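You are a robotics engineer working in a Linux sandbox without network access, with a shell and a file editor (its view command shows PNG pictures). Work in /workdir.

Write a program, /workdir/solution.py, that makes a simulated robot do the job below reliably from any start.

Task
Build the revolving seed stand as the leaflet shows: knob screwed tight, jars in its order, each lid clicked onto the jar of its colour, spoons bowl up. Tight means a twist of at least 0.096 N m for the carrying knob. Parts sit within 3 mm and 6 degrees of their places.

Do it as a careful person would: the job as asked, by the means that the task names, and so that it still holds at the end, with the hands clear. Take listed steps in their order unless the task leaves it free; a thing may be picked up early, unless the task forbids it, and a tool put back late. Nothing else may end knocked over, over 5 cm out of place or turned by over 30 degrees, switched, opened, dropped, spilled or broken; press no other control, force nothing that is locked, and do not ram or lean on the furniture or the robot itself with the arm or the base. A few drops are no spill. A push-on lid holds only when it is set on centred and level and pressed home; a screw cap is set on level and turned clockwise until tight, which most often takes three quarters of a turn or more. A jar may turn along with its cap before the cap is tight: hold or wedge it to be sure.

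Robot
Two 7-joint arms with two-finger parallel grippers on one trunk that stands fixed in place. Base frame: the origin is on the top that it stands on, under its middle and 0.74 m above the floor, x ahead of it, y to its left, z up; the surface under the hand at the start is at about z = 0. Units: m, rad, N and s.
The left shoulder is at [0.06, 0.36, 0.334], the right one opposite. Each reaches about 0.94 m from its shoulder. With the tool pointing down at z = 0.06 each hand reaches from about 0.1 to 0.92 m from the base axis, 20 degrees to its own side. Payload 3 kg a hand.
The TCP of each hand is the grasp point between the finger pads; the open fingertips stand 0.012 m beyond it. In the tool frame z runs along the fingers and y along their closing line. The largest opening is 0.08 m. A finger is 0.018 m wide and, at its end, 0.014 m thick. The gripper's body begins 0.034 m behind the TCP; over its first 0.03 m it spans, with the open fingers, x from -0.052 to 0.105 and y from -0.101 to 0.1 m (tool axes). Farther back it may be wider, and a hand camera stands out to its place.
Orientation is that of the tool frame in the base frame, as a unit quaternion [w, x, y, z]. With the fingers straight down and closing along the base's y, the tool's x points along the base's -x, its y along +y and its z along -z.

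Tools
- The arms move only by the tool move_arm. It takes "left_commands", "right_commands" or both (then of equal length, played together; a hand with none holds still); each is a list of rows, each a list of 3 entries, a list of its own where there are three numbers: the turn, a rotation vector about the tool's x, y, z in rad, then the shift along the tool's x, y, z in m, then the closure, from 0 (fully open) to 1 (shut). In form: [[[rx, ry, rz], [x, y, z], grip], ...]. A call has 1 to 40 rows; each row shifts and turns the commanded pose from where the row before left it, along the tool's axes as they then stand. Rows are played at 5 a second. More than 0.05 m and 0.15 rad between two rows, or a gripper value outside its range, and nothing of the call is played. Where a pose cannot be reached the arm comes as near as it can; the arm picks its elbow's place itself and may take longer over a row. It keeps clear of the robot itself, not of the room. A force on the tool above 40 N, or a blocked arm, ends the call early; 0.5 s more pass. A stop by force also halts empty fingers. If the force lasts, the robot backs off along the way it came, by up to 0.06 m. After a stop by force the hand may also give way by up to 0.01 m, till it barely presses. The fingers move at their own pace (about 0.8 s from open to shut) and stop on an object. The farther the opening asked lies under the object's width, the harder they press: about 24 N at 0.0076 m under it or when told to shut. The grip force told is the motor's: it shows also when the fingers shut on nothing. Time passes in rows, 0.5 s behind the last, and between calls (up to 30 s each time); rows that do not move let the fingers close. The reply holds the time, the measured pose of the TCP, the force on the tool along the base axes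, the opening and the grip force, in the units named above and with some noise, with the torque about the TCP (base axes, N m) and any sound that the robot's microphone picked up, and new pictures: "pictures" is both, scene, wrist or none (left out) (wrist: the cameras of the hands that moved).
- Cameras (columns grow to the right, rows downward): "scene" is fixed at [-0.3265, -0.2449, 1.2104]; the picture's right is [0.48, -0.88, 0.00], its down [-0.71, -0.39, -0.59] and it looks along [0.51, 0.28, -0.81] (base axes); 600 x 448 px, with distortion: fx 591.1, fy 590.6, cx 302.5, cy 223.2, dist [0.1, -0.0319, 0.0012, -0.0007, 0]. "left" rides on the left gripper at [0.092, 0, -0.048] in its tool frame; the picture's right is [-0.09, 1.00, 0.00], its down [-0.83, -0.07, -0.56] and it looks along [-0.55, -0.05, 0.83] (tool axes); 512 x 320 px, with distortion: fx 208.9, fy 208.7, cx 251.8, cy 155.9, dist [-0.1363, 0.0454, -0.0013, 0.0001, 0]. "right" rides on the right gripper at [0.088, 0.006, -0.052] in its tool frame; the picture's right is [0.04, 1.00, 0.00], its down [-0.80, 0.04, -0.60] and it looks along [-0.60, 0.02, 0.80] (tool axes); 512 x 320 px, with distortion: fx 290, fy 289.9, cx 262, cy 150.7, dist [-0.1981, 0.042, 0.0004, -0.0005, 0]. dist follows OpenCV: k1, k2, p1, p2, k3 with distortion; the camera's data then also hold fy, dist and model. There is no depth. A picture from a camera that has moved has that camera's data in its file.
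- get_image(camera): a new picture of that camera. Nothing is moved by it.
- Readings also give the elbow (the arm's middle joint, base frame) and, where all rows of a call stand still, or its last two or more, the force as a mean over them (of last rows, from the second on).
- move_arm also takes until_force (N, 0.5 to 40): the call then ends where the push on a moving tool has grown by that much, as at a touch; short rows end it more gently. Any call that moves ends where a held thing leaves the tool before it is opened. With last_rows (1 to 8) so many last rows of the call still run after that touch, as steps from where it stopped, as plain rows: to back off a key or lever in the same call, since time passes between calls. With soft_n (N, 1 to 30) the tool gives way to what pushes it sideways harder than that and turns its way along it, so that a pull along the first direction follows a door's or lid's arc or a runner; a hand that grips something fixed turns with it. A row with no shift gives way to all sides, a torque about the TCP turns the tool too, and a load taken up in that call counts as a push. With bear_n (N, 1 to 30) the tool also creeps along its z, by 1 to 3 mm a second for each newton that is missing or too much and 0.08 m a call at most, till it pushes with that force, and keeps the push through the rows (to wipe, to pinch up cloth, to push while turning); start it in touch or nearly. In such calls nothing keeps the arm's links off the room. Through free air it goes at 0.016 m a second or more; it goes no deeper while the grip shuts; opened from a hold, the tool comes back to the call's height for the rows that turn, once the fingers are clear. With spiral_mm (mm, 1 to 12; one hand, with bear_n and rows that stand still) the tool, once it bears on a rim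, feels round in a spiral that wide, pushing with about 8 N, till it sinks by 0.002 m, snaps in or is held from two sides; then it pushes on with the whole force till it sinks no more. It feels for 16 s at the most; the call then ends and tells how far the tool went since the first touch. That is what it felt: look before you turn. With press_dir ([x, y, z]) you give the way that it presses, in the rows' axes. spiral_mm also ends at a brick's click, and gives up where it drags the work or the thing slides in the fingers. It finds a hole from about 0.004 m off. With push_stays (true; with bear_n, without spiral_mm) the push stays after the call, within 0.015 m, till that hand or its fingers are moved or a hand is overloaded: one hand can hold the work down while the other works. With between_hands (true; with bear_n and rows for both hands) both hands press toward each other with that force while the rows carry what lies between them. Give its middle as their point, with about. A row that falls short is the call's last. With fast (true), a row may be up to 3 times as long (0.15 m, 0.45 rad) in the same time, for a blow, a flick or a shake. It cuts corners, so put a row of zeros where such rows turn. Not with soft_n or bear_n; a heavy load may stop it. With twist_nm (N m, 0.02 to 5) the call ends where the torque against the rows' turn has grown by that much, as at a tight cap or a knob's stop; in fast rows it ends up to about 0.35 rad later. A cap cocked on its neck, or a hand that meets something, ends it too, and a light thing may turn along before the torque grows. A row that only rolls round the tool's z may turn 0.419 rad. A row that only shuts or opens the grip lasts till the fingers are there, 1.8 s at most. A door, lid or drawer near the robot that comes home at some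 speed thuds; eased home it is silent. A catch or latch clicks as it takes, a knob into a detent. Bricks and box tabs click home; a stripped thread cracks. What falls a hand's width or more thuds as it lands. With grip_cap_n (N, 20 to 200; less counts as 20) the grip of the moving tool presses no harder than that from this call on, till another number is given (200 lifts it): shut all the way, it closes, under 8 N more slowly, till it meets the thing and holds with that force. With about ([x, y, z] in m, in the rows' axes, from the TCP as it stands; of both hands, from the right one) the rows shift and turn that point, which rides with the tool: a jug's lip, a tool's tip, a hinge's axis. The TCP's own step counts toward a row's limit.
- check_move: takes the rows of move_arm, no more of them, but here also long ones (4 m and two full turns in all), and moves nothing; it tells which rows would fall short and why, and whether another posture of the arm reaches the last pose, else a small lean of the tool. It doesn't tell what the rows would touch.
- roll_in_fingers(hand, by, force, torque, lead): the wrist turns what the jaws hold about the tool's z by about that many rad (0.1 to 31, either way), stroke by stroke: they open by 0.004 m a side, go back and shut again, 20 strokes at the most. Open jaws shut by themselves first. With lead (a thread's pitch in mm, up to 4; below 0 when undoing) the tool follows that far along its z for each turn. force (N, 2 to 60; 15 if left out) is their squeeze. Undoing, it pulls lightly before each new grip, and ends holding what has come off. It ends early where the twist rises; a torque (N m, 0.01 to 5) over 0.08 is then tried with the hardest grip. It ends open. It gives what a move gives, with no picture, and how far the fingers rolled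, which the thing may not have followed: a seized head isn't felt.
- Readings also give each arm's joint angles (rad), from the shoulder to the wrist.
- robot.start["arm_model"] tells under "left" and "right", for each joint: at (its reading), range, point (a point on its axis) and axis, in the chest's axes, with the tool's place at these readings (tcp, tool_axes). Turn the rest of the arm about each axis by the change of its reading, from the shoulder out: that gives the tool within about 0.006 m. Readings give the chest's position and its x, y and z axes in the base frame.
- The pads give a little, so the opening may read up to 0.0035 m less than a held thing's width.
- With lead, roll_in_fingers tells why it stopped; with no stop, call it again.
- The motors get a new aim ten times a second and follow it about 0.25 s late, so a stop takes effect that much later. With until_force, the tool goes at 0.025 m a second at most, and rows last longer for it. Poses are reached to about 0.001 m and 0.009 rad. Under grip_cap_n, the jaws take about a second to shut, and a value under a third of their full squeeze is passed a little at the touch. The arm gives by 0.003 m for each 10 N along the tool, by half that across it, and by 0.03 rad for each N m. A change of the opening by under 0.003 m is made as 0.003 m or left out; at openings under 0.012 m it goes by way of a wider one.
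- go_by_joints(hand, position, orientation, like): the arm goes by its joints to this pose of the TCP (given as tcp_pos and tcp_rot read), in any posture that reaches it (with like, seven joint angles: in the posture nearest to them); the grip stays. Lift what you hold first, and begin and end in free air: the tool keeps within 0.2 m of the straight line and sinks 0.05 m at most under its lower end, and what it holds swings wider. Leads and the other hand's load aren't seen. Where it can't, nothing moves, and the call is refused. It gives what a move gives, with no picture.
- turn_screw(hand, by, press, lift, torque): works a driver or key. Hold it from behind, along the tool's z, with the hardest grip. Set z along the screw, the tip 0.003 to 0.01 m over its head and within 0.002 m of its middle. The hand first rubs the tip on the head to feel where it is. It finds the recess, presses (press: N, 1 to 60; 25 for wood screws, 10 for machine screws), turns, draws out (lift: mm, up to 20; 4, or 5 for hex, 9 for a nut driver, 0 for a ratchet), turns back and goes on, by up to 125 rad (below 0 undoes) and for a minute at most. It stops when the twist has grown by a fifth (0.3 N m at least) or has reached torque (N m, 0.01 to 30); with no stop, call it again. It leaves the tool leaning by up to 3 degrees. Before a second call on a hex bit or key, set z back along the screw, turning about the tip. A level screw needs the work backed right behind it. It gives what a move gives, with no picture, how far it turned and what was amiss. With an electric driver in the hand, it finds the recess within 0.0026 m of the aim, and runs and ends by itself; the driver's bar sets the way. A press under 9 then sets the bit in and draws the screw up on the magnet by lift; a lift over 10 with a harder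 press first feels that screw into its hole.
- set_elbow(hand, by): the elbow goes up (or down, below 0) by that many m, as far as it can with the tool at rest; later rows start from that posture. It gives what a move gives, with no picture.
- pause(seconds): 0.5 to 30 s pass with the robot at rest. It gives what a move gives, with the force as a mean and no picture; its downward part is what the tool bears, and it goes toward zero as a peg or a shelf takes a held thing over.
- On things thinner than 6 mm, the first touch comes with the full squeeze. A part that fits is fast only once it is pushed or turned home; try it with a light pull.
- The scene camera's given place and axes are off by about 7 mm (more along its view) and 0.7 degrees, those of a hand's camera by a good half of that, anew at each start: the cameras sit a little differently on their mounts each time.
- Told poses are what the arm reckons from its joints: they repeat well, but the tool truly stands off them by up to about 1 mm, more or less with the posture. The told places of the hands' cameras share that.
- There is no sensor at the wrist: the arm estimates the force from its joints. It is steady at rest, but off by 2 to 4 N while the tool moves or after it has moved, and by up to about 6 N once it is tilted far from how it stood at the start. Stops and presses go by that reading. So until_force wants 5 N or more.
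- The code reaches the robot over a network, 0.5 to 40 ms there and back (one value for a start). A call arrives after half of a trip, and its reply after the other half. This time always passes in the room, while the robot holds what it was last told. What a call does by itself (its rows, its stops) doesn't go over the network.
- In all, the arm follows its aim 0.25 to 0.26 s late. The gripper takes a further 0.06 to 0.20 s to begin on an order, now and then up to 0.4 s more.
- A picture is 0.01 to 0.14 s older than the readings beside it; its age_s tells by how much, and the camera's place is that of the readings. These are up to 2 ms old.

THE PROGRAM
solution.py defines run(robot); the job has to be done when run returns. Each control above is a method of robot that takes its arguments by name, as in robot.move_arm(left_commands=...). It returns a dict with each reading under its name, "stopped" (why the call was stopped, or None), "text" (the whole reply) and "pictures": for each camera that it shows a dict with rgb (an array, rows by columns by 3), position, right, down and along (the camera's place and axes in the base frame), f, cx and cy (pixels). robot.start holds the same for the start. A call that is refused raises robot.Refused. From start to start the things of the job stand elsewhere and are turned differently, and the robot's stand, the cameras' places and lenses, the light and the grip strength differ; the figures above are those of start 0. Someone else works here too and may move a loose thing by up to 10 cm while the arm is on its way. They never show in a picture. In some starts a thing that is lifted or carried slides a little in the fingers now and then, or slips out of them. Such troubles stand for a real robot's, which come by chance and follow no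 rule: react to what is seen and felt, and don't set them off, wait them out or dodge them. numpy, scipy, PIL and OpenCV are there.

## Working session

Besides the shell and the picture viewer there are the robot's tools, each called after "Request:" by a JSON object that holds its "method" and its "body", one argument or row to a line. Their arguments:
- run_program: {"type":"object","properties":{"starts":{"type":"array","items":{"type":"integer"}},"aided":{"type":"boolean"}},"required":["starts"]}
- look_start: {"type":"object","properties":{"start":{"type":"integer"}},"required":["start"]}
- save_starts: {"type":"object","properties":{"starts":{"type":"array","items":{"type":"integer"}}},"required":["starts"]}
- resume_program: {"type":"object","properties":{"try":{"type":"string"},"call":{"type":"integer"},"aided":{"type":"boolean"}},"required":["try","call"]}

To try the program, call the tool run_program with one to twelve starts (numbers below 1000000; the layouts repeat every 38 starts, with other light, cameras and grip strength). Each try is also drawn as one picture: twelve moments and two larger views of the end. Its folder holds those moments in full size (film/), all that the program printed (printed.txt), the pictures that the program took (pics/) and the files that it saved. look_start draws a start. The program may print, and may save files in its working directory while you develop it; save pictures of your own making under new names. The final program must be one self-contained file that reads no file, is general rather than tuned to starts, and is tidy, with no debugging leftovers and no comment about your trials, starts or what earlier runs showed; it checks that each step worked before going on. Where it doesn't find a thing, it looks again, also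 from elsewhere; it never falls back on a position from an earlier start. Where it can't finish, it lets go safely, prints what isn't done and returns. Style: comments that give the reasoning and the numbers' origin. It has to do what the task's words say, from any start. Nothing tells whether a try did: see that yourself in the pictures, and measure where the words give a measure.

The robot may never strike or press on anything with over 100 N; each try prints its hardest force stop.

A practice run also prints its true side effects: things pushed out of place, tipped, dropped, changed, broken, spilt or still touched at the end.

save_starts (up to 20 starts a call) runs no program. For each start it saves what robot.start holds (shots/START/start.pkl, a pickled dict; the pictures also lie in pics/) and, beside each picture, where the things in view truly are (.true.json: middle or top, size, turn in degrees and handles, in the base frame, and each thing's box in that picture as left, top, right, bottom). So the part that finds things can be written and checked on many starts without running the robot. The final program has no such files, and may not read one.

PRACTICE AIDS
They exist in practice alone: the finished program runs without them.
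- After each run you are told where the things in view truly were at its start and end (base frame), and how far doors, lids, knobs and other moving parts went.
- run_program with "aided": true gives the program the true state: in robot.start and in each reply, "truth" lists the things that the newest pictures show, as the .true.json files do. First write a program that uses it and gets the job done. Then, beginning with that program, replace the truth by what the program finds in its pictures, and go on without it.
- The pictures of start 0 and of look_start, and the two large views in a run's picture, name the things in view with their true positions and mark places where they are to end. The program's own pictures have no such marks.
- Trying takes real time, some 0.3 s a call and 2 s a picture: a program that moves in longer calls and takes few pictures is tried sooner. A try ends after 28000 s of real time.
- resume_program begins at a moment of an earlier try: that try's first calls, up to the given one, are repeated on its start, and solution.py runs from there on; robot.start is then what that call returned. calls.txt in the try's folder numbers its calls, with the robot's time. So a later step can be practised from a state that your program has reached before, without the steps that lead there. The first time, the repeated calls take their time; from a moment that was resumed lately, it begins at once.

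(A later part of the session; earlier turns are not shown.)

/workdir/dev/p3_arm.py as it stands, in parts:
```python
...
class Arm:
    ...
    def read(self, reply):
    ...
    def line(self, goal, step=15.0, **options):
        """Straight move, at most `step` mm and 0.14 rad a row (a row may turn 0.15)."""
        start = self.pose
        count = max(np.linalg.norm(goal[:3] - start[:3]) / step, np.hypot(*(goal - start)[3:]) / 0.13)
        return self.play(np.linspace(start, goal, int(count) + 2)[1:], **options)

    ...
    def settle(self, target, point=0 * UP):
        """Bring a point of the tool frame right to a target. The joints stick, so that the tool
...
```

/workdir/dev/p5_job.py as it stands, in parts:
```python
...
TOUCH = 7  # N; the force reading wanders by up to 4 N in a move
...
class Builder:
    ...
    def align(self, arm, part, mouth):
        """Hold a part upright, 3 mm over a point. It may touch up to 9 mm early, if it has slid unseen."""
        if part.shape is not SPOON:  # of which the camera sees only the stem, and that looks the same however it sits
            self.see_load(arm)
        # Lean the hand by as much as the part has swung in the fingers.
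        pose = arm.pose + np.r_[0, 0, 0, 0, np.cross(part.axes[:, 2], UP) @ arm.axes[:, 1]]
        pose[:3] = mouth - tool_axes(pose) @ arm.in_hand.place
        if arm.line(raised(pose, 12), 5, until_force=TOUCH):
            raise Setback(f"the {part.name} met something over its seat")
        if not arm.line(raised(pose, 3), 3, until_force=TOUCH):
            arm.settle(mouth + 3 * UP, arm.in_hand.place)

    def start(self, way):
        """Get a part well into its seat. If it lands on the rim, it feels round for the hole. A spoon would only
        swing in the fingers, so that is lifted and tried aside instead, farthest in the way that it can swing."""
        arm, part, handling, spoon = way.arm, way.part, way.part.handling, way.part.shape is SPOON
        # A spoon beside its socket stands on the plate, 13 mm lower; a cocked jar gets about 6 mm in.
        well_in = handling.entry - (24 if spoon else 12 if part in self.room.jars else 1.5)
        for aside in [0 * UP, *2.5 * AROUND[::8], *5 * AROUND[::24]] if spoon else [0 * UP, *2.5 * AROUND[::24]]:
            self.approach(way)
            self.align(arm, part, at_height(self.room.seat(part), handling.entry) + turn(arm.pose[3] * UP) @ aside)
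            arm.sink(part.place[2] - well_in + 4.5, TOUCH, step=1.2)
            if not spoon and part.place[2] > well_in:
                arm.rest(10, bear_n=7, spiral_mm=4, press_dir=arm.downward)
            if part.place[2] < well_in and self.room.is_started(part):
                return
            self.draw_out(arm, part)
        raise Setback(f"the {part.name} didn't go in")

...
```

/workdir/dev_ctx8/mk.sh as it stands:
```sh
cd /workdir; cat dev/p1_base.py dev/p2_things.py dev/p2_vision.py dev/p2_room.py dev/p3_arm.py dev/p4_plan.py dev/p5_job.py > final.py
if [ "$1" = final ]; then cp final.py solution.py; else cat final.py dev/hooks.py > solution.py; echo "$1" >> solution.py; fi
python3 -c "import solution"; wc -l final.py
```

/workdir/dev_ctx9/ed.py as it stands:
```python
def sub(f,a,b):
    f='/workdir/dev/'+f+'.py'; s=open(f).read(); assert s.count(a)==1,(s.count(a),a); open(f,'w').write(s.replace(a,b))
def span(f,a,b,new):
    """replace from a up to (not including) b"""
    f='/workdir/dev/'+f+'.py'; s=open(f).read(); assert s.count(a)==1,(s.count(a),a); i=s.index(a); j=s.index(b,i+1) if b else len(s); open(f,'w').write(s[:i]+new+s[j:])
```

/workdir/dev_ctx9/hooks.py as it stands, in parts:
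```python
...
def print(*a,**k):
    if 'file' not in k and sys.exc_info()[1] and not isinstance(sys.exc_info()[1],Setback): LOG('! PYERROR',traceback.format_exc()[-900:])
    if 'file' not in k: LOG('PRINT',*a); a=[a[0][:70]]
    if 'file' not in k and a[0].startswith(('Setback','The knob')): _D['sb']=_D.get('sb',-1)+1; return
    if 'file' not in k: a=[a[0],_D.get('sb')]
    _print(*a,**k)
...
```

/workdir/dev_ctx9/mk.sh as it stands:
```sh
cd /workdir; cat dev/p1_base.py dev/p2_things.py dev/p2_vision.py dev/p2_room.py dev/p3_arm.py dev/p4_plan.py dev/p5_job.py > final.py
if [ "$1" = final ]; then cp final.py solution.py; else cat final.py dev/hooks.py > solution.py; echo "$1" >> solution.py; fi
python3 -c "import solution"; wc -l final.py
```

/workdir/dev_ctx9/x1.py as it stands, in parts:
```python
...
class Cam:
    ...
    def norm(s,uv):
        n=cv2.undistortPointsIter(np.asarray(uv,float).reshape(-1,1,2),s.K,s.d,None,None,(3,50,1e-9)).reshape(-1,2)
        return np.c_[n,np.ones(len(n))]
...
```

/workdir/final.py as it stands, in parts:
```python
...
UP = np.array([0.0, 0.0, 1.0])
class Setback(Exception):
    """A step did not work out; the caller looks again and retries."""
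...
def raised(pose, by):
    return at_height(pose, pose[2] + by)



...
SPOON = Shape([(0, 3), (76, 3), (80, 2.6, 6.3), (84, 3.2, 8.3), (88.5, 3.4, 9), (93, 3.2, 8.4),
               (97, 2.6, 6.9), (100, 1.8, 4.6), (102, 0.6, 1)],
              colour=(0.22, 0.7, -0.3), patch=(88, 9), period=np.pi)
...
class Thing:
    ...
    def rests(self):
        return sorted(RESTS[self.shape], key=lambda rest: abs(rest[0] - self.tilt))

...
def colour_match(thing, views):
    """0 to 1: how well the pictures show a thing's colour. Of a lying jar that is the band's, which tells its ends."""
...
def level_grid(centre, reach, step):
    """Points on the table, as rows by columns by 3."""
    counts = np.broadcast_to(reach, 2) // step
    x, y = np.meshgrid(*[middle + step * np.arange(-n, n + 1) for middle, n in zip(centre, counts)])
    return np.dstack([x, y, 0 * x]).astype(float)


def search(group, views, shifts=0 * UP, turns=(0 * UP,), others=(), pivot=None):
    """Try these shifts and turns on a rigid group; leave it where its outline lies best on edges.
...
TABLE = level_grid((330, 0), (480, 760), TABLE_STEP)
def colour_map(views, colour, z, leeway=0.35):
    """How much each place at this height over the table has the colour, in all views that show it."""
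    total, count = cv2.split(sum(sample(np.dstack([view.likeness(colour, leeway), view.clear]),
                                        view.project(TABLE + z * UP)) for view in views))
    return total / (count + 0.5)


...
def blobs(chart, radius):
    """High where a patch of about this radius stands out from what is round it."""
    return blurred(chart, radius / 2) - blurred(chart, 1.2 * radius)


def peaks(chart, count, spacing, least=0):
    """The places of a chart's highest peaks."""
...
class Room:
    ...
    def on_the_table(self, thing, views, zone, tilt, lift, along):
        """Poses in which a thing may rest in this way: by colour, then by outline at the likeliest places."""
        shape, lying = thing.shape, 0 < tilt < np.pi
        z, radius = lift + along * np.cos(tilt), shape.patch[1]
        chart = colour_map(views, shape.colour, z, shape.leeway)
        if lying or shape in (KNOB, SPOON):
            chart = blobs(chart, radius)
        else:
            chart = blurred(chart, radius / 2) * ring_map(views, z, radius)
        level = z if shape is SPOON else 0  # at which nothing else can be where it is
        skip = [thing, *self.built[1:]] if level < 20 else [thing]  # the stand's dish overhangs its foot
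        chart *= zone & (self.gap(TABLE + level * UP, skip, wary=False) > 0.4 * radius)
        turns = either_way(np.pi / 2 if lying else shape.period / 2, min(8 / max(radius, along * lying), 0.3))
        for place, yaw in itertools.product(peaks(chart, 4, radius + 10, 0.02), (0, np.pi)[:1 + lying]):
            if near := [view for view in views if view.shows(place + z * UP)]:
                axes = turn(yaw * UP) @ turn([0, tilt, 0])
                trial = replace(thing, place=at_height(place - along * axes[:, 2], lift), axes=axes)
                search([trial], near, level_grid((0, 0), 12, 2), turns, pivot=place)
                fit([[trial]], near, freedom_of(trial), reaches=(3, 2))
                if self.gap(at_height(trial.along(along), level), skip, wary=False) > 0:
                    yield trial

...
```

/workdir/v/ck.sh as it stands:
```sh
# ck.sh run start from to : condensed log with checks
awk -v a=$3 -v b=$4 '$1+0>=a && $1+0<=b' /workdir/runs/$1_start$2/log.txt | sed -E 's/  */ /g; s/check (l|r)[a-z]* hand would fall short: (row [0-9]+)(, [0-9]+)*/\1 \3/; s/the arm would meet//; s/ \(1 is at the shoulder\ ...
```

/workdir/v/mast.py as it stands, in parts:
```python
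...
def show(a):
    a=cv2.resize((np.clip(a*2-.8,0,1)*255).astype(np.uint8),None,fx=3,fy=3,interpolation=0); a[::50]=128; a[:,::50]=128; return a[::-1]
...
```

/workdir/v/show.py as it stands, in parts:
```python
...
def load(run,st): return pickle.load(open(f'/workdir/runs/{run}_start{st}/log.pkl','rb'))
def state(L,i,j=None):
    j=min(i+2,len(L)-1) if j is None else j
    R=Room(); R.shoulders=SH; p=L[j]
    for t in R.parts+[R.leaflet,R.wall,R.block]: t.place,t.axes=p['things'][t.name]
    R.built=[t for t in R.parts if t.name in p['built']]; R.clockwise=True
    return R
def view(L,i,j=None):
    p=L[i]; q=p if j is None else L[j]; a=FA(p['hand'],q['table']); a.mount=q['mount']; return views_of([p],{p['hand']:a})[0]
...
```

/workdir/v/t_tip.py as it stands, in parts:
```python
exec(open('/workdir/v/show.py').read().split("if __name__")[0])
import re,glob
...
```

```bash
cd /workdir && sh v/ck.sh 047 10 1735 1800 | cut -c1-160 | grep -v " pic \| \. [lr] " | head -20; cat dev/p2_vision.py; cat v/show.py | head -30
```

```text
1770 1571.2 < see_on_seat False -0.0 spoon 3[442.5 109.8 43.8]t2.4 err[ 89.2 -43.4 13.7]T1
1770 1571.2 < see_stand 0.56 foot[407.5 157.5 -1.2]t0.1 err[-1.4 -0.5 -0.8]T0 plate yaw 5.8 t0.3 [-0.07 0.37 60.91]
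1770 1571.2 < sight spoon 3 [(0.44, [470, -141, 59], 2), (0.15, [448, 207, 59], 1)]
1770 1571.2 < find_all 
1784 1612.5 < sight spoon 3 [(0.45, [474, -141, 59], 0)]
1784 1612.5 < sight spoon 3 [(0.27, [482, -143, 62], 13)]
1784 1612.5 < see_tumbled spoon 3[ 474.4 -141.6 8.2]t0.4 err[ 2.1 -0.5 0.1]T5


# ---------------------------------------------------------------------------------------------
# Seeing
# ---------------------------------------------------------------------------------------------

# How far a fit may move a thing: standard deviations of x, y, z and of the turns about them.
ON_TABLE = (10, 10, 0.05, 0.001, 0.001, 0.3)
IN_SEAT = (10, 10, 0.3, 0.03, 0.03, 0.3)
ON_STAND = (10, 10, 0.2, 0.001, 0.001, 0.3)
IN_HAND = (1, 0.1, 0.2, 0.003, 0.003, 0.02)  # the pads centre a thing, but it can slide between them
ON_ITS_WAY = (2, 2, 5, 0.05, 0.05, 0.3)
ANYHOW = (10, 10, 10, 0.2, 0.2, 0.2)
SEEN = 0.3  # the least agreement with the pictures at which an outline counts as found


def freedom_of(loose):
    """A spoon has play in its block; all else lies flat on the table, unless it is propped."""
    return ON_ITS_WAY if loose.propped else IN_SEAT if loose.shape is SPOON else ON_TABLE


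def sample(image, pixels):
    """The image between its pixels; zero outside."""
    grid = pixels.reshape(-1, pixels.shape[-2], 2).astype(np.float32)
    return cv2.remap(image, grid, None, cv2.INTER_LINEAR).reshape(*pixels.shape[:-1], -1)


def grain(rgb, clear):
    """Each pixel's edge direction, and whether the pixel is clear.

    The angle is doubled, so that it doesn't matter which side is the darker one. All steps over
    about 4 grey levels a pixel count alike, and clutter averages out to zero.
    """
    smooth = cv2.GaussianBlur(rgb, (0, 0), 0.9)
    x, y = np.gradient(smooth, axis=1), np.gradient(smooth, axis=0)
    xx, xy, yy = (cv2.transform(product, np.ones((1, 3)) / 3) for product in (x * x, x * y, y * y))
    scale = clear / (xx + yy + 4 ** 2)
    return np.dstack([(xx - yy) * scale, 2 * xy * scale, clear])


class View:
    """A new picture from a hand's camera."""

    def __init__(self, arm, picture):
        self.arm, self.picture = arm, picture
        self.told_axes = Rotation.from_matrix(
            np.array([picture[key] for key in ("right", "down", "along")]).T).as_matrix()
        self.rgb = picture["rgb"].astype(np.float32)
        self.clear = np.zeros(self.rgb.shape[:2], np.float32)
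        self.clear[4:-4, 4:-4] = 1
        for side in (-1, 1):
            finger = np.array([(x, side * (arm.width / 2 + y), z) for x in (-10, 10) for y, z in
                               ((0, 12), (14, 12), (0, -13), (22, -6), (20, -36), (52, -36))])
            self.blank(arm.tcp + finger @ arm.axes.T)
        self.grain = grain(self.rgb, self.clear)

    def blank(self, points):
        """Rule out the part of the picture that a body covers, and 3 pixels round it."""
        hull = cv2.convexHull(self.project(points).clip(-2000, 2000).astype(np.int32))
        self.clear = cv2.polylines(cv2.fillConvexPoly(self.clear.copy(), hull, 0), [hull], True, 0, 6)

    def without(self, things):
        view = copy(self)
        for thing in things:
            view.blank(thing.surface)
        return view

    def softened(self, place, blur):
        """With its edges spread by so many mm at a place, so that a coarse search can't step over them."""
        view = copy(self)
        view.grain = cv2.GaussianBlur(self.grain, (0, 0), blur * self.picture["f"] / np.linalg.norm(self.eye - place))
        return view

    def shows(self, points):
        return sample(self.clear, self.project(np.atleast_2d(points))).min() > 0.99

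    @property
    def eye(self):
        return (np.array(self.picture["position"]) * 1000 - self.arm.table * UP
                + self.told_axes @ self.arm.mount[:3])

    def project(self, points):
        lens = self.picture
        k1, k2, p1, p2, _ = lens["dist"]
        seen = (points - self.eye) @ (self.told_axes @ turn(self.arm.mount[3:]))
        x, y = (seen[..., k] / np.maximum(seen[..., 2], 1) for k in (0, 1))
        # The lens's polynomial holds only as far as the picture's corners.
        reach = 1.6 * (lens["cx"] ** 2 + lens["cy"] ** 2) / lens["f"] ** 2
        square = np.minimum(x * x + y * y, reach)
        scale = 1 + square * (k1 + k2 * square) + 2 * (p1 * y + p2 * x) * (square < reach)
        return np.stack([lens["f"] * (x * scale + p2 * square) + lens["cx"],
                         lens["fy"] * (y * scale + p1 * square) + lens["cy"]], -1)

    def outline(self, group, others=()):
        """The group's edge points that nothing hides, and their normals in the picture."""
        eye, found = self.eye, []
        for thing in group:
            edges = thing.shape.edges(thing.local(eye)) @ thing.axes.T
            edges[:, 0] += thing.place
            found.append(edges)
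        edges = np.concatenate(found)
        cells = (self.project(edges[:, 0]) / 2).round() @ [1, 1000]  # one point in two pixels will do
        edges = edges[np.unique(cells, return_index=True)[1]]
        for thing in [*group, *others]:
            if len(thing.shape.profile) and apart(thing.place, group[0].place) < 170:
                steps = np.arange(1, 2 * thing.shape.height + 60, 2.5)[:, None, None]
                rays = edges[:, 0] + steps * unit(eye - edges[:, 0])
                edges = edges[~thing.shape.holds(thing.local(rays)).any(0)]
        onward = unit(self.project(edges[:, 0] + 0.1 * edges[:, 1]) - self.project(edges[:, 0]))
        return edges[:, 0], onward[:, ::-1] * [1, -1]

    def agreement(self, points, normals):
        """Sums over outline points: how well the picture's edges run along them, and how many show."""
        if not len(normals):
            return np.zeros((2, *points.shape[:-2]))
        cosine, sine, clear = np.moveaxis(sample(self.grain, self.project(points)), -1, 0)
        x, y = normals.T
        return np.array([cosine @ (x * x - y * y) + sine @ (2 * x * y), clear.sum(-1)])

    def offsets(self, points, normals, reach):
        """For each outline point: the pixels to the strongest edge near it, and whether there is one."""
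        steps = np.arange(-reach - 1, reach + 1.1, 0.2)
        pixels = self.project(points)
        colours = sample(self.rgb, pixels[:, None] + steps[:, None] * normals[:, None])
        change = np.linalg.norm(gaussian_filter1d(colours, 3, axis=1, order=1, mode="nearest"), axis=2) * 5
        peaks = change[:, 1:-1] * (change[:, 1:-1] >= np.maximum(change[:, 2:], change[:, :-2]))
        best = np.argmax(peaks * np.exp(-(steps[1:-1] / reach) ** 2), 1)
        return steps[1:-1][best], (peaks.max(1) > 4) & (sample(self.clear, pixels)[:, 0] > 0.99)

    @cached_property
    def tints(self):
        """Every pixel's colour as in Shape.colour. Most of the space between the arms is bare table."""
        red, green, blue = cv2.split(np.log(self.rgb + 10))
        tints = np.dstack([red - green, green - blue, (red + green) / 2])
        pixels = self.project(level_grid((300, 0), (150, 450), 15))
        seen = sample(self.clear, pixels)[..., 0] > 0.99
        return tints - np.median(sample(tints, pixels)[seen] if seen.sum() > 50 else tints[self.clear > 0], 0)

    def likeness(self, colour, leeway):
        """0 to 1 for each pixel. Cameras differ in saturation, so strong colours get more room."""
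        spread = np.r_[np.array([0.05, 0.07]) + 0.25 * np.abs(colour[:2]), leeway]
        return (np.exp(-0.5 * (((self.tints - colour) / spread) ** 2).sum(2)) * self.clear).astype(np.float32)


def colour_match(thing, views):
    """0 to 1: how well the pictures show a thing's colour. Of a lying jar that is the band's, which tells its ends."""
    shape, colour, (z, radius) = thing.shape, thing.shape.colour, thing.shape.patch
    centre = thing.along(z) if thing.tilt < 1 or shape is SPOON else thing.middle
    if abs(thing.tilt - np.pi / 2) < 0.57 and shape in BANDS:
        centre, radius, colour = thing.along(48) + 21 * unit(UP - thing.axes[2, 2] * thing.axes[:, 2]), 3, BANDS[shape]
    points = centre + np.concatenate([share * min(radius, shape.radius) * AROUND[::4] for share in (0.3, 0.65)])
    total, count = sum(sample(np.dstack([view.likeness(colour, shape.leeway), view.clear]),
                              view.project(points)).sum(0) for view in views)
    return total / (count + 1)


def faces_right(lid, views):
    """Whether a lid is the way up that it is taken to be: its top is evenly lit, its inside dark by the wall."""
    votes = 0
    for view in views:
        facing = unit(lid.local(view.eye))[2]
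        points = lid.along(12 * (facing > 0)) + np.multiply.outer([6, 18], AROUND) @ lid.axes.T
        if view.shows(points) and np.linalg.norm(view.eye - lid.place) < 350:  # from afar, the wall is a pixel wide
            middle, by_the_wall = sample(view.tints, view.project(points))[..., 2]
            hollow = np.median(middle) - np.percentile(by_the_wall, 25) > 0.15
            votes += facing ** 3 * (-1 if hollow else 1)
    return votes >= 0


def either_way(reach, step, direction=UP):
    """Shifts or turns along a direction, from -reach to reach."""
    count = int(reach / step + 0.5)
    return np.outer(step * np.arange(-count, count + 1), direction)


def level_grid(centre, reach, step):
    """Points on the table, as rows by columns by 3."""
    counts = np.broadcast_to(reach, 2) // step
    x, y = np.meshgrid(*[middle + step * np.arange(-n, n + 1) for middle, n in zip(centre, counts)])
    return np.dstack([x, y, 0 * x]).astype(float)


def search(group, views, shifts=0 * UP, turns=(0 * UP,), others=(), pivot=None):
    """Try these shifts and turns on a rigid group; leave it where its outline lies best on edges.

    Returns the mean agreement there: 0.4 to 0.9 on the thing itself, about 0 on anything else.
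    """
    pivot = group[0].place if pivot is None else pivot
    shifts = np.reshape(shifts, (-1, 1, 3))
    scores = []
    for rotation in turns:
        turned = [replace(thing).move(0, turn(rotation), pivot) for thing in group]
        outlines = [view.outline(turned, [thing for thing in others if thing not in group]) for view in views]
        total, count = sum(view.agreement(points + shifts, normals)
                           for view, (points, normals) in zip(views, outlines))
        scores.append(total / (count + 15))  # the 15 keeps a few stray points from scoring high
    far = np.linalg.norm(shifts[:, 0, :2], axis=1)  # of two places that are about as good, the nearer wins
    row, column = np.unravel_index(np.argmax(scores - 0.006 * far.clip(0, 10)), np.shape(scores))
    for thing in group:
        thing.move(shifts[column, 0], turn(turns[row]), pivot)
    return scores[row][column]


def leverage(slopes, arms, axes):
    """Pixels across each edge for a shift along these axes and a turn about them."""
    return np.c_[slopes @ axes, np.cross(arms, slopes) @ axes]


def fit(groups, views, freedom, others=(), arms=(), reaches=(5, 3, 2, 1.5, 1.5)):
    """Draw rigid groups onto the nearest edges, to a fraction of a pixel (weighted Gauss-Newton).

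    The freedom counts about a group's first thing, along level axes that are turned with it.
    With arms, their cameras' mounts are fitted too; these are told to about 4 mm and 0.4 degrees.
    """
    spread = np.concatenate([freedom] * len(groups) + [(4, 4, 6, 0.008, 0.008, 0.008)] * len(arms))
    moved = np.concatenate([np.zeros(6)] * len(groups) + [arm.mount for arm in arms])
    frames = [turn(group[0].yaw * UP) for group in groups]
    for reach in reaches:
        normal_matrix, pull = np.diag(spread ** -2), -moved / spread ** 2
        for (index, group), view in itertools.product(enumerate(groups), views):
            points, normals = view.outline(group, [thing for thing in others if thing not in group])
            if not len(points):
                continue
            offsets, found = view.offsets(points, normals, reach)
            slopes = ((view.project(points + 0.01 * np.eye(3)[:, None]) - view.project(points))
                      * normals).sum(2).T / 0.01
            rows = np.zeros((len(points), len(spread) // 6, 6))
            rows[:, index] = leverage(slopes, points - group[0].place, frames[index])
            if view.arm in arms:
                rows[:, len(groups) + arms.index(view.arm)] = -leverage(slopes, points - view.eye, view.told_axes)
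            rows = rows.reshape(len(points), -1)
            weighted = rows.T * found / (1 + (offsets / (reach / 3)) ** 2)
            normal_matrix += weighted @ rows
            pull += weighted @ offsets
        steps = np.linalg.solve(normal_matrix, pull)
        moved += steps
        for group, frame, step in zip(groups, frames, steps.reshape(-1, 6)):
            pivot = group[0].place
            for thing in group:
                thing.move(frame @ step[:3], turn(frame @ step[3:]), pivot)
        for arm, mount in zip(arms, moved.reshape(-1, 6)[len(groups):]):
            arm.mount = mount.copy()


def slanted_fits(thing, views, centre):
    """The three likeliest poses, at any slant, of a thing whose coloured patch is near a point."""
    (along, radius), found = thing.shape.patch, []
    flat = radius > 50  # the foot, the dish and the plate are too wide to turn over in a fall
    step, reach = min(11 / max(along, radius), 0.3), max(0.7 * radius, 10)
    shifts = level_grid((0, 0), reach, reach / 5)[:, :, None] + either_way(reach, reach / 5)
    views = sorted(views, key=lambda view: np.linalg.norm(view.eye - centre))
    soft = [view.softened(centre, 5 if flat else 2) for view in views[:6]]
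    for tilt in np.arange(0, 1.1 if flat else np.pi + step / 2, step):
        for yaw in np.linspace(0, 2 * np.pi, int(2 * np.pi * abs(np.sin(tilt)) / step) + 1, endpoint=False):
            axes = turn(yaw * UP) @ turn([0, tilt, 0])
            trial = replace(thing, place=centre - along * axes[:, 2], axes=axes)
            if trial.surface[:, 2].min() > -reach:
                found.append((search([trial], soft, shifts), trial))
    for _, trial in sorted(found, key=lambda sighting: -sighting[0])[:3]:
        search([trial], soft, shifts / 4, either_way(thing.shape.period / 2, 0.1, trial.axes[:, 2]))
        fit([[trial]], views, ANYHOW, reaches=(8, 6, 4, 3, 2, 1.5)[0 if flat else 2:])
        yield trial


TABLE_STEP = 3
TABLE = level_grid((330, 0), (480, 760), TABLE_STEP)


def colour_map(views, colour, z, leeway=0.35):
    """How much each place at this height over the table has the colour, in all views that show it."""
    total, count = cv2.split(sum(sample(np.dstack([view.likeness(colour, leeway), view.clear]),
                                        view.project(TABLE + z * UP)) for view in views))
    return total / (count + 0.5)


def ring_map(views, z, radius):
    """How well a level circle about each place lies on edges, in all views that show it."""
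    total = 0
    for view in views:
        pixels = view.project(TABLE + z * UP)
        total += grain(sample(view.rgb, pixels), cv2.erode(sample(view.clear, pixels), None))
    x, y, _ = cv2.split(level_grid((0, 0), radius + 6, TABLE_STEP))
    ring, doubled = np.exp(-((np.hypot(x, y) - radius) / 3) ** 2), 2 * np.arctan2(y, x)
    cosine, sine, count = (cv2.filter2D(layer, -1, kernel * ring / ring.sum()) for layer, kernel
                           in zip(cv2.split(total), (np.cos(doubled), np.sin(doubled), 1)))
    return np.maximum(cosine + sine, 0) / (count + 1)


def blurred(chart, radius):
    return cv2.GaussianBlur(chart, (0, 0), radius / TABLE_STEP)


def blobs(chart, radius):
    """High where a patch of about this radius stands out from what is round it."""
    return blurred(chart, radius / 2) - blurred(chart, 1.2 * radius)


def peaks(chart, count, spacing, least=0):
    """The places of a chart's highest peaks."""
    for _ in range(count):
        if chart.max() <= least:
            break
        place = TABLE.reshape(-1, 3)[np.argmax(chart)]
        chart = np.where(np.linalg.norm(TABLE - place, axis=2) < spacing, -1, chart)
        yield place
# show.py run start i j k ... -> /tmp/s.png with believed outlines
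exec(open('/workdir/v/off.py').read())
def load(run,st): return pickle.load(open(f'/workdir/runs/{run}_start{st}/log.pkl','rb'))
def state(L,i,j=None):
    j=min(i+2,len(L)-1) if j is None else j
    R=Room(); R.shoulders=SH; p=L[j]
    for t in R.parts+[R.leaflet,R.wall,R.block]: t.place,t.axes=p['things'][t.name]
    R.built=[t for t in R.parts if t.name in p['built']]; R.clockwise=True
    return R
def view(L,i,j=None):
    p=L[i]; q=p if j is None else L[j]; a=FA(p['hand'],q['table']); a.mount=q['mount']; return views_of([p],{p['hand']:a})[0]
if __name__=='__main__' and len(sys.argv)>3 and sys.argv[0].endswith('show.py'):
    L=load(*sys.argv[1:3]); ims=[]
    for s in sys.argv[3:]:
        i=int(s.split(':')[0]); R=state(L,i,int(s.split(':')[1]) if ':' in s else i)
        im=draw(view(L,i),R.solids(),2,R.screens).copy(); cv2.putText(im,s,(10,30),0,1,(0,255,0),2); ims.append(im)
    cv2.imwrite('/tmp/s.png',mont(ims,2 if len(ims)<5 else 3,.85 if len(ims)<5 else .6))
```

```bash
cd /workdir && python3 v/show.py 047 16 54:56 55:56 56 57
```

```text
(no output)
```

View /tmp/s.png

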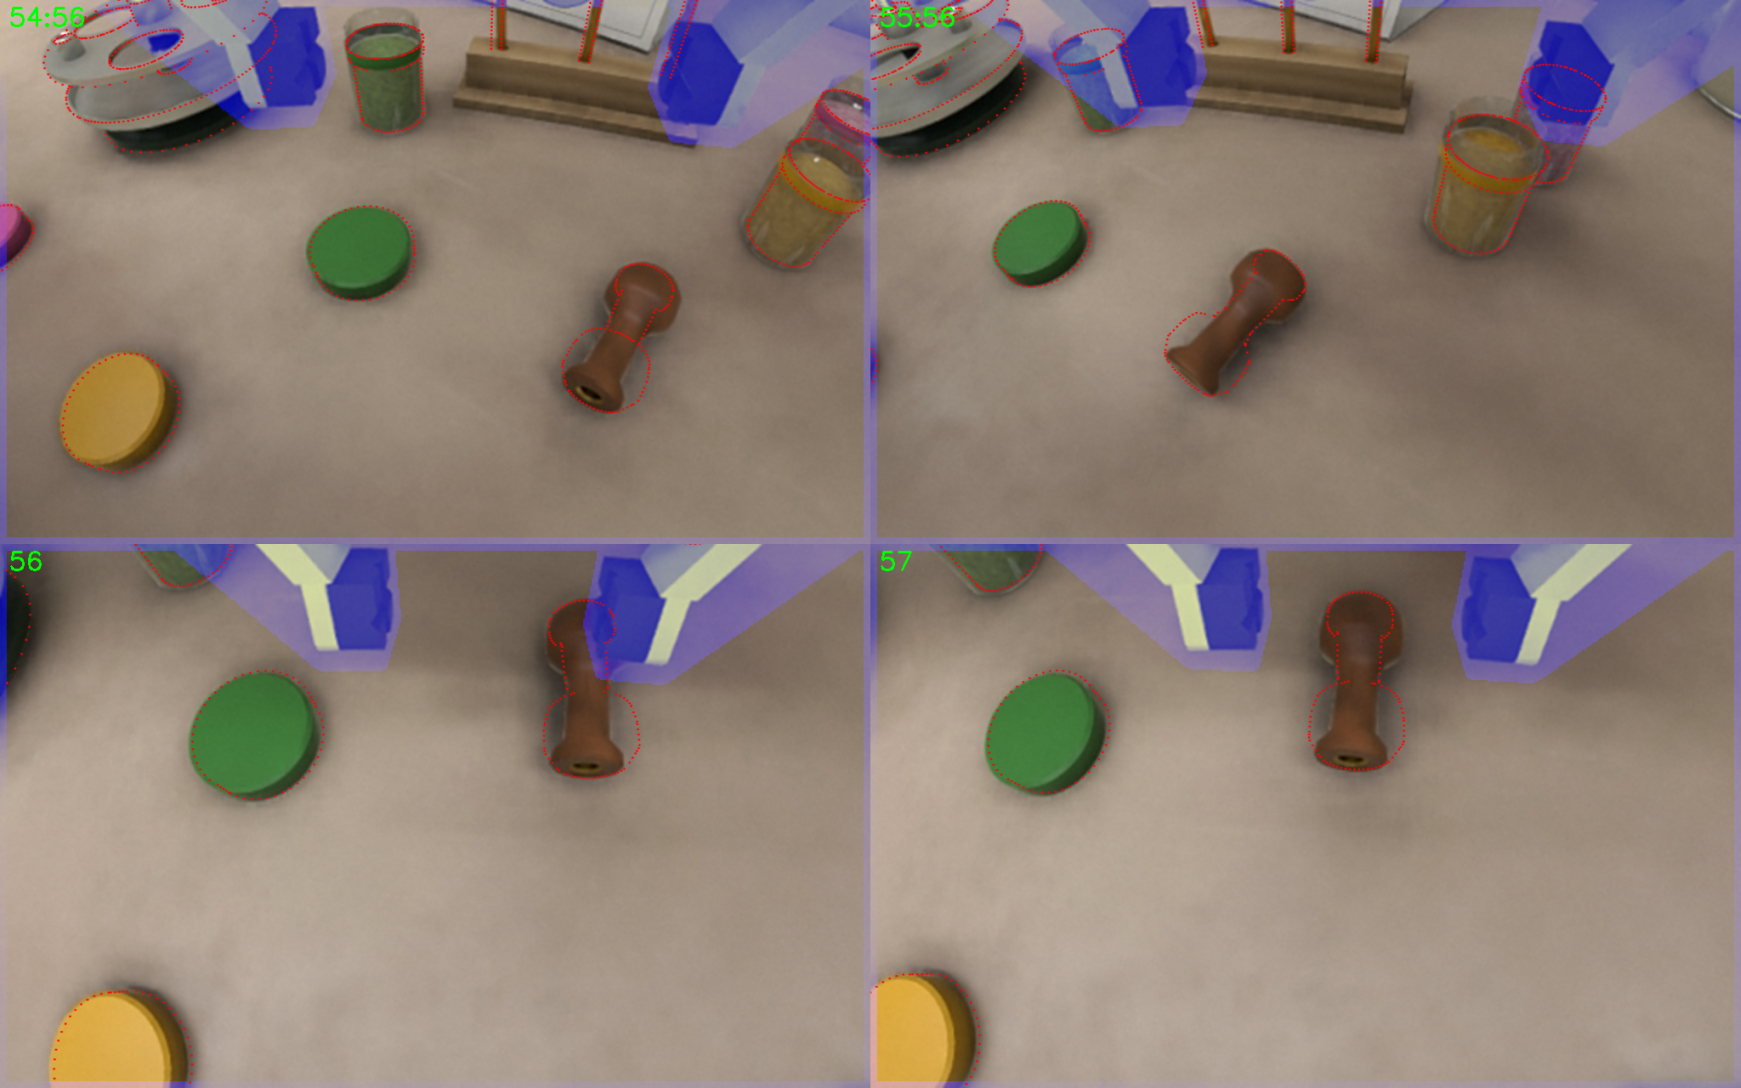

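```bash
cd /workdir && cat > /tmp/k.py <<'E'
exec(open('/workdir/v/show.py').read().split("if __name__")[0])
L=load('047','16'); R=state(L,54,54); V=[view(L,54),view(L,55)]; t=R.knob; print(t.place,t.yaw)
zone=np.linalg.norm((TABLE - t.middle)[..., :2], axis=2) < 75
print('prior',search([replace(t)],V))
rest=t.rests[0]
chart=blobs(colour_map(V,t.shape.colour,14,t.shape.leeway),22)*zone
print([p for p in peaks(chart,4,32,.02)],chart.max())
for tr in R.on_the_table(t,V,zone,*rest): print(tr.place,tr.yaw,search([tr],V),colour_match(tr,V))
E
OMP_NUM_THREADS=1 python3 /tmp/k.py
```

```text
[ 265.13 -162.41   11.9 ] -0.001952966993852808
prior 0.10076332775522844
[array([ 315., -171.,    0.]), array([ 282., -171.,    0.])] 0.25663346
[ 279.55 -139.27   11.9 ] -0.7533908804763897 0.21805652764081174 0.23753816
[ 348.58 -139.67   11.9 ] -2.401413460428799 0.2364757307239856 0.36741295
[ 262.69 -170.63   11.91] -0.011115025860127034 0.29560929862032703 0.54344094
[ 324.16 -170.79   11.9 ] -3.133044792510643 0.31935540477238583 0.55052894
```

```bash
cd /workdir && python3 - <<'E'
import sys; sys.path.insert(0,'/workdir/dev')
from ed import *
sub('p2_room','''        for place, yaw in itertools.product(peaks(chart, 4''','''        shifts = level_grid((0, 0), max(12, radius * lying), 2)  # a lying part's colour may peak at either end
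        for place, yaw in itertools.product(peaks(chart, 4''')
sub('p2_room','search([trial], near, level_grid((0, 0), 12, 2), turns, pivot=place)','search([trial], near, shifts, turns, pivot=place)')
span('p5_job','''        if arm.line(raised(pose, 12), 5, until_force=TOUCH):''','''    def start(self''','''        if not arm.line(raised(pose, 3), 4, until_force=TOUCH):
            arm.settle(mouth + 3 * UP, arm.in_hand.place)
        elif part.place[2] > mouth[2] + (30 if part.shape is SPOON else 12):  # farther than it can slide
            raise Setback(f"the {part.name} met something over its seat")

''')
sub('p5_job','It may touch up to 9 mm early, if it has slid unseen.','It may touch early, if it has slid unseen.')
E
cat dev/ed.py; sed -n '/def align/,/def start/p' dev/p5_job.py; sh dev/mk.sh; head -12 v/off.py | cut -c1-200; OMP_NUM_THREADS=1 python3 /tmp/k.py
```

```text
def sub(f,a,b):
    f='/workdir/dev/'+f+'.py'; s=open(f).read(); assert s.count(a)==1,(s.count(a),a); open(f,'w').write(s.replace(a,b))
def span(f,a,b,new):
    """replace from a up to (not including) b"""
    f='/workdir/dev/'+f+'.py'; s=open(f).read(); assert s.count(a)==1,(s.count(a),a); i=s.index(a); j=s.index(b,i+1) if b else len(s); open(f,'w').write(s[:i]+new+s[j:])
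    def align(self, arm, part, mouth):
        """Hold a part upright, 3 mm over a point. It may touch early, if it has slid unseen."""
        if part.shape is not SPOON:  # of which the camera sees only the stem, and that looks the same however it sits
            self.see_load(arm)
        # Lean the hand by as much as the part has swung in the fingers.
        pose = arm.pose + np.r_[0, 0, 0, 0, np.cross(part.axes[:, 2], UP) @ arm.axes[:, 1]]
        pose[:3] = mouth - tool_axes(pose) @ arm.in_hand.place
        if not arm.line(raised(pose, 3), 4, until_force=TOUCH):
            arm.settle(mouth + 3 * UP, arm.in_hand.place)
        elif part.place[2] > mouth[2] + (30 if part.shape is SPOON else 12):  # farther than it can slide
            raise Setback(f"the {part.name} met something over its seat")

    def start(self, way):
2050 final.py
import pickle,time,sys,os
sys.path.insert(0,'/workdir/v')
for f in ('p1_base','p2_things','p2_vision','p2_room','p3_arm'): exec(compile(open(f'/workdir/dev/{f}.py').read(),f'/workdir/dev/{f}.py','exec'))
from mont import mont
np.set_printoptions(precision=2,suppress=True,linewidth=200)
class FA:
    def __init__(s,side,table=-5.): s.side=side; s.mount=np.zeros(6); s.table=table
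def views_of(L,arms):
    out=[]
    for p in L:
        a=arms[p['hand']]
        if isinstance(p['tcp'],tuple): a.tcp,a.axes,a.width=p['tcp'][0]*1000-a.table*UP,p['tcp'][1],p.get('w',.08)*1000
[ 265.13 -162.41   11.9 ] -0.001952966993852808
prior 0.10076332775522844
[array([ 315., -171.,    0.]), array([ 282., -171.,    0.])] 0.25663346
[ 266.59 -170.26   11.9 ] -0.026170502708606654 0.6686635363361206 0.5500821
[ 324.61 -170.78   11.9 ] -3.12776770661183 0.3308141302301358 0.5614933
[ 266.37 -170.18   11.9 ] -0.029725483972696858 0.6626062776396444 0.54493773
[ 324.16 -170.79   11.9 ] -3.133044792510643 0.31935540477238583 0.55052894
```

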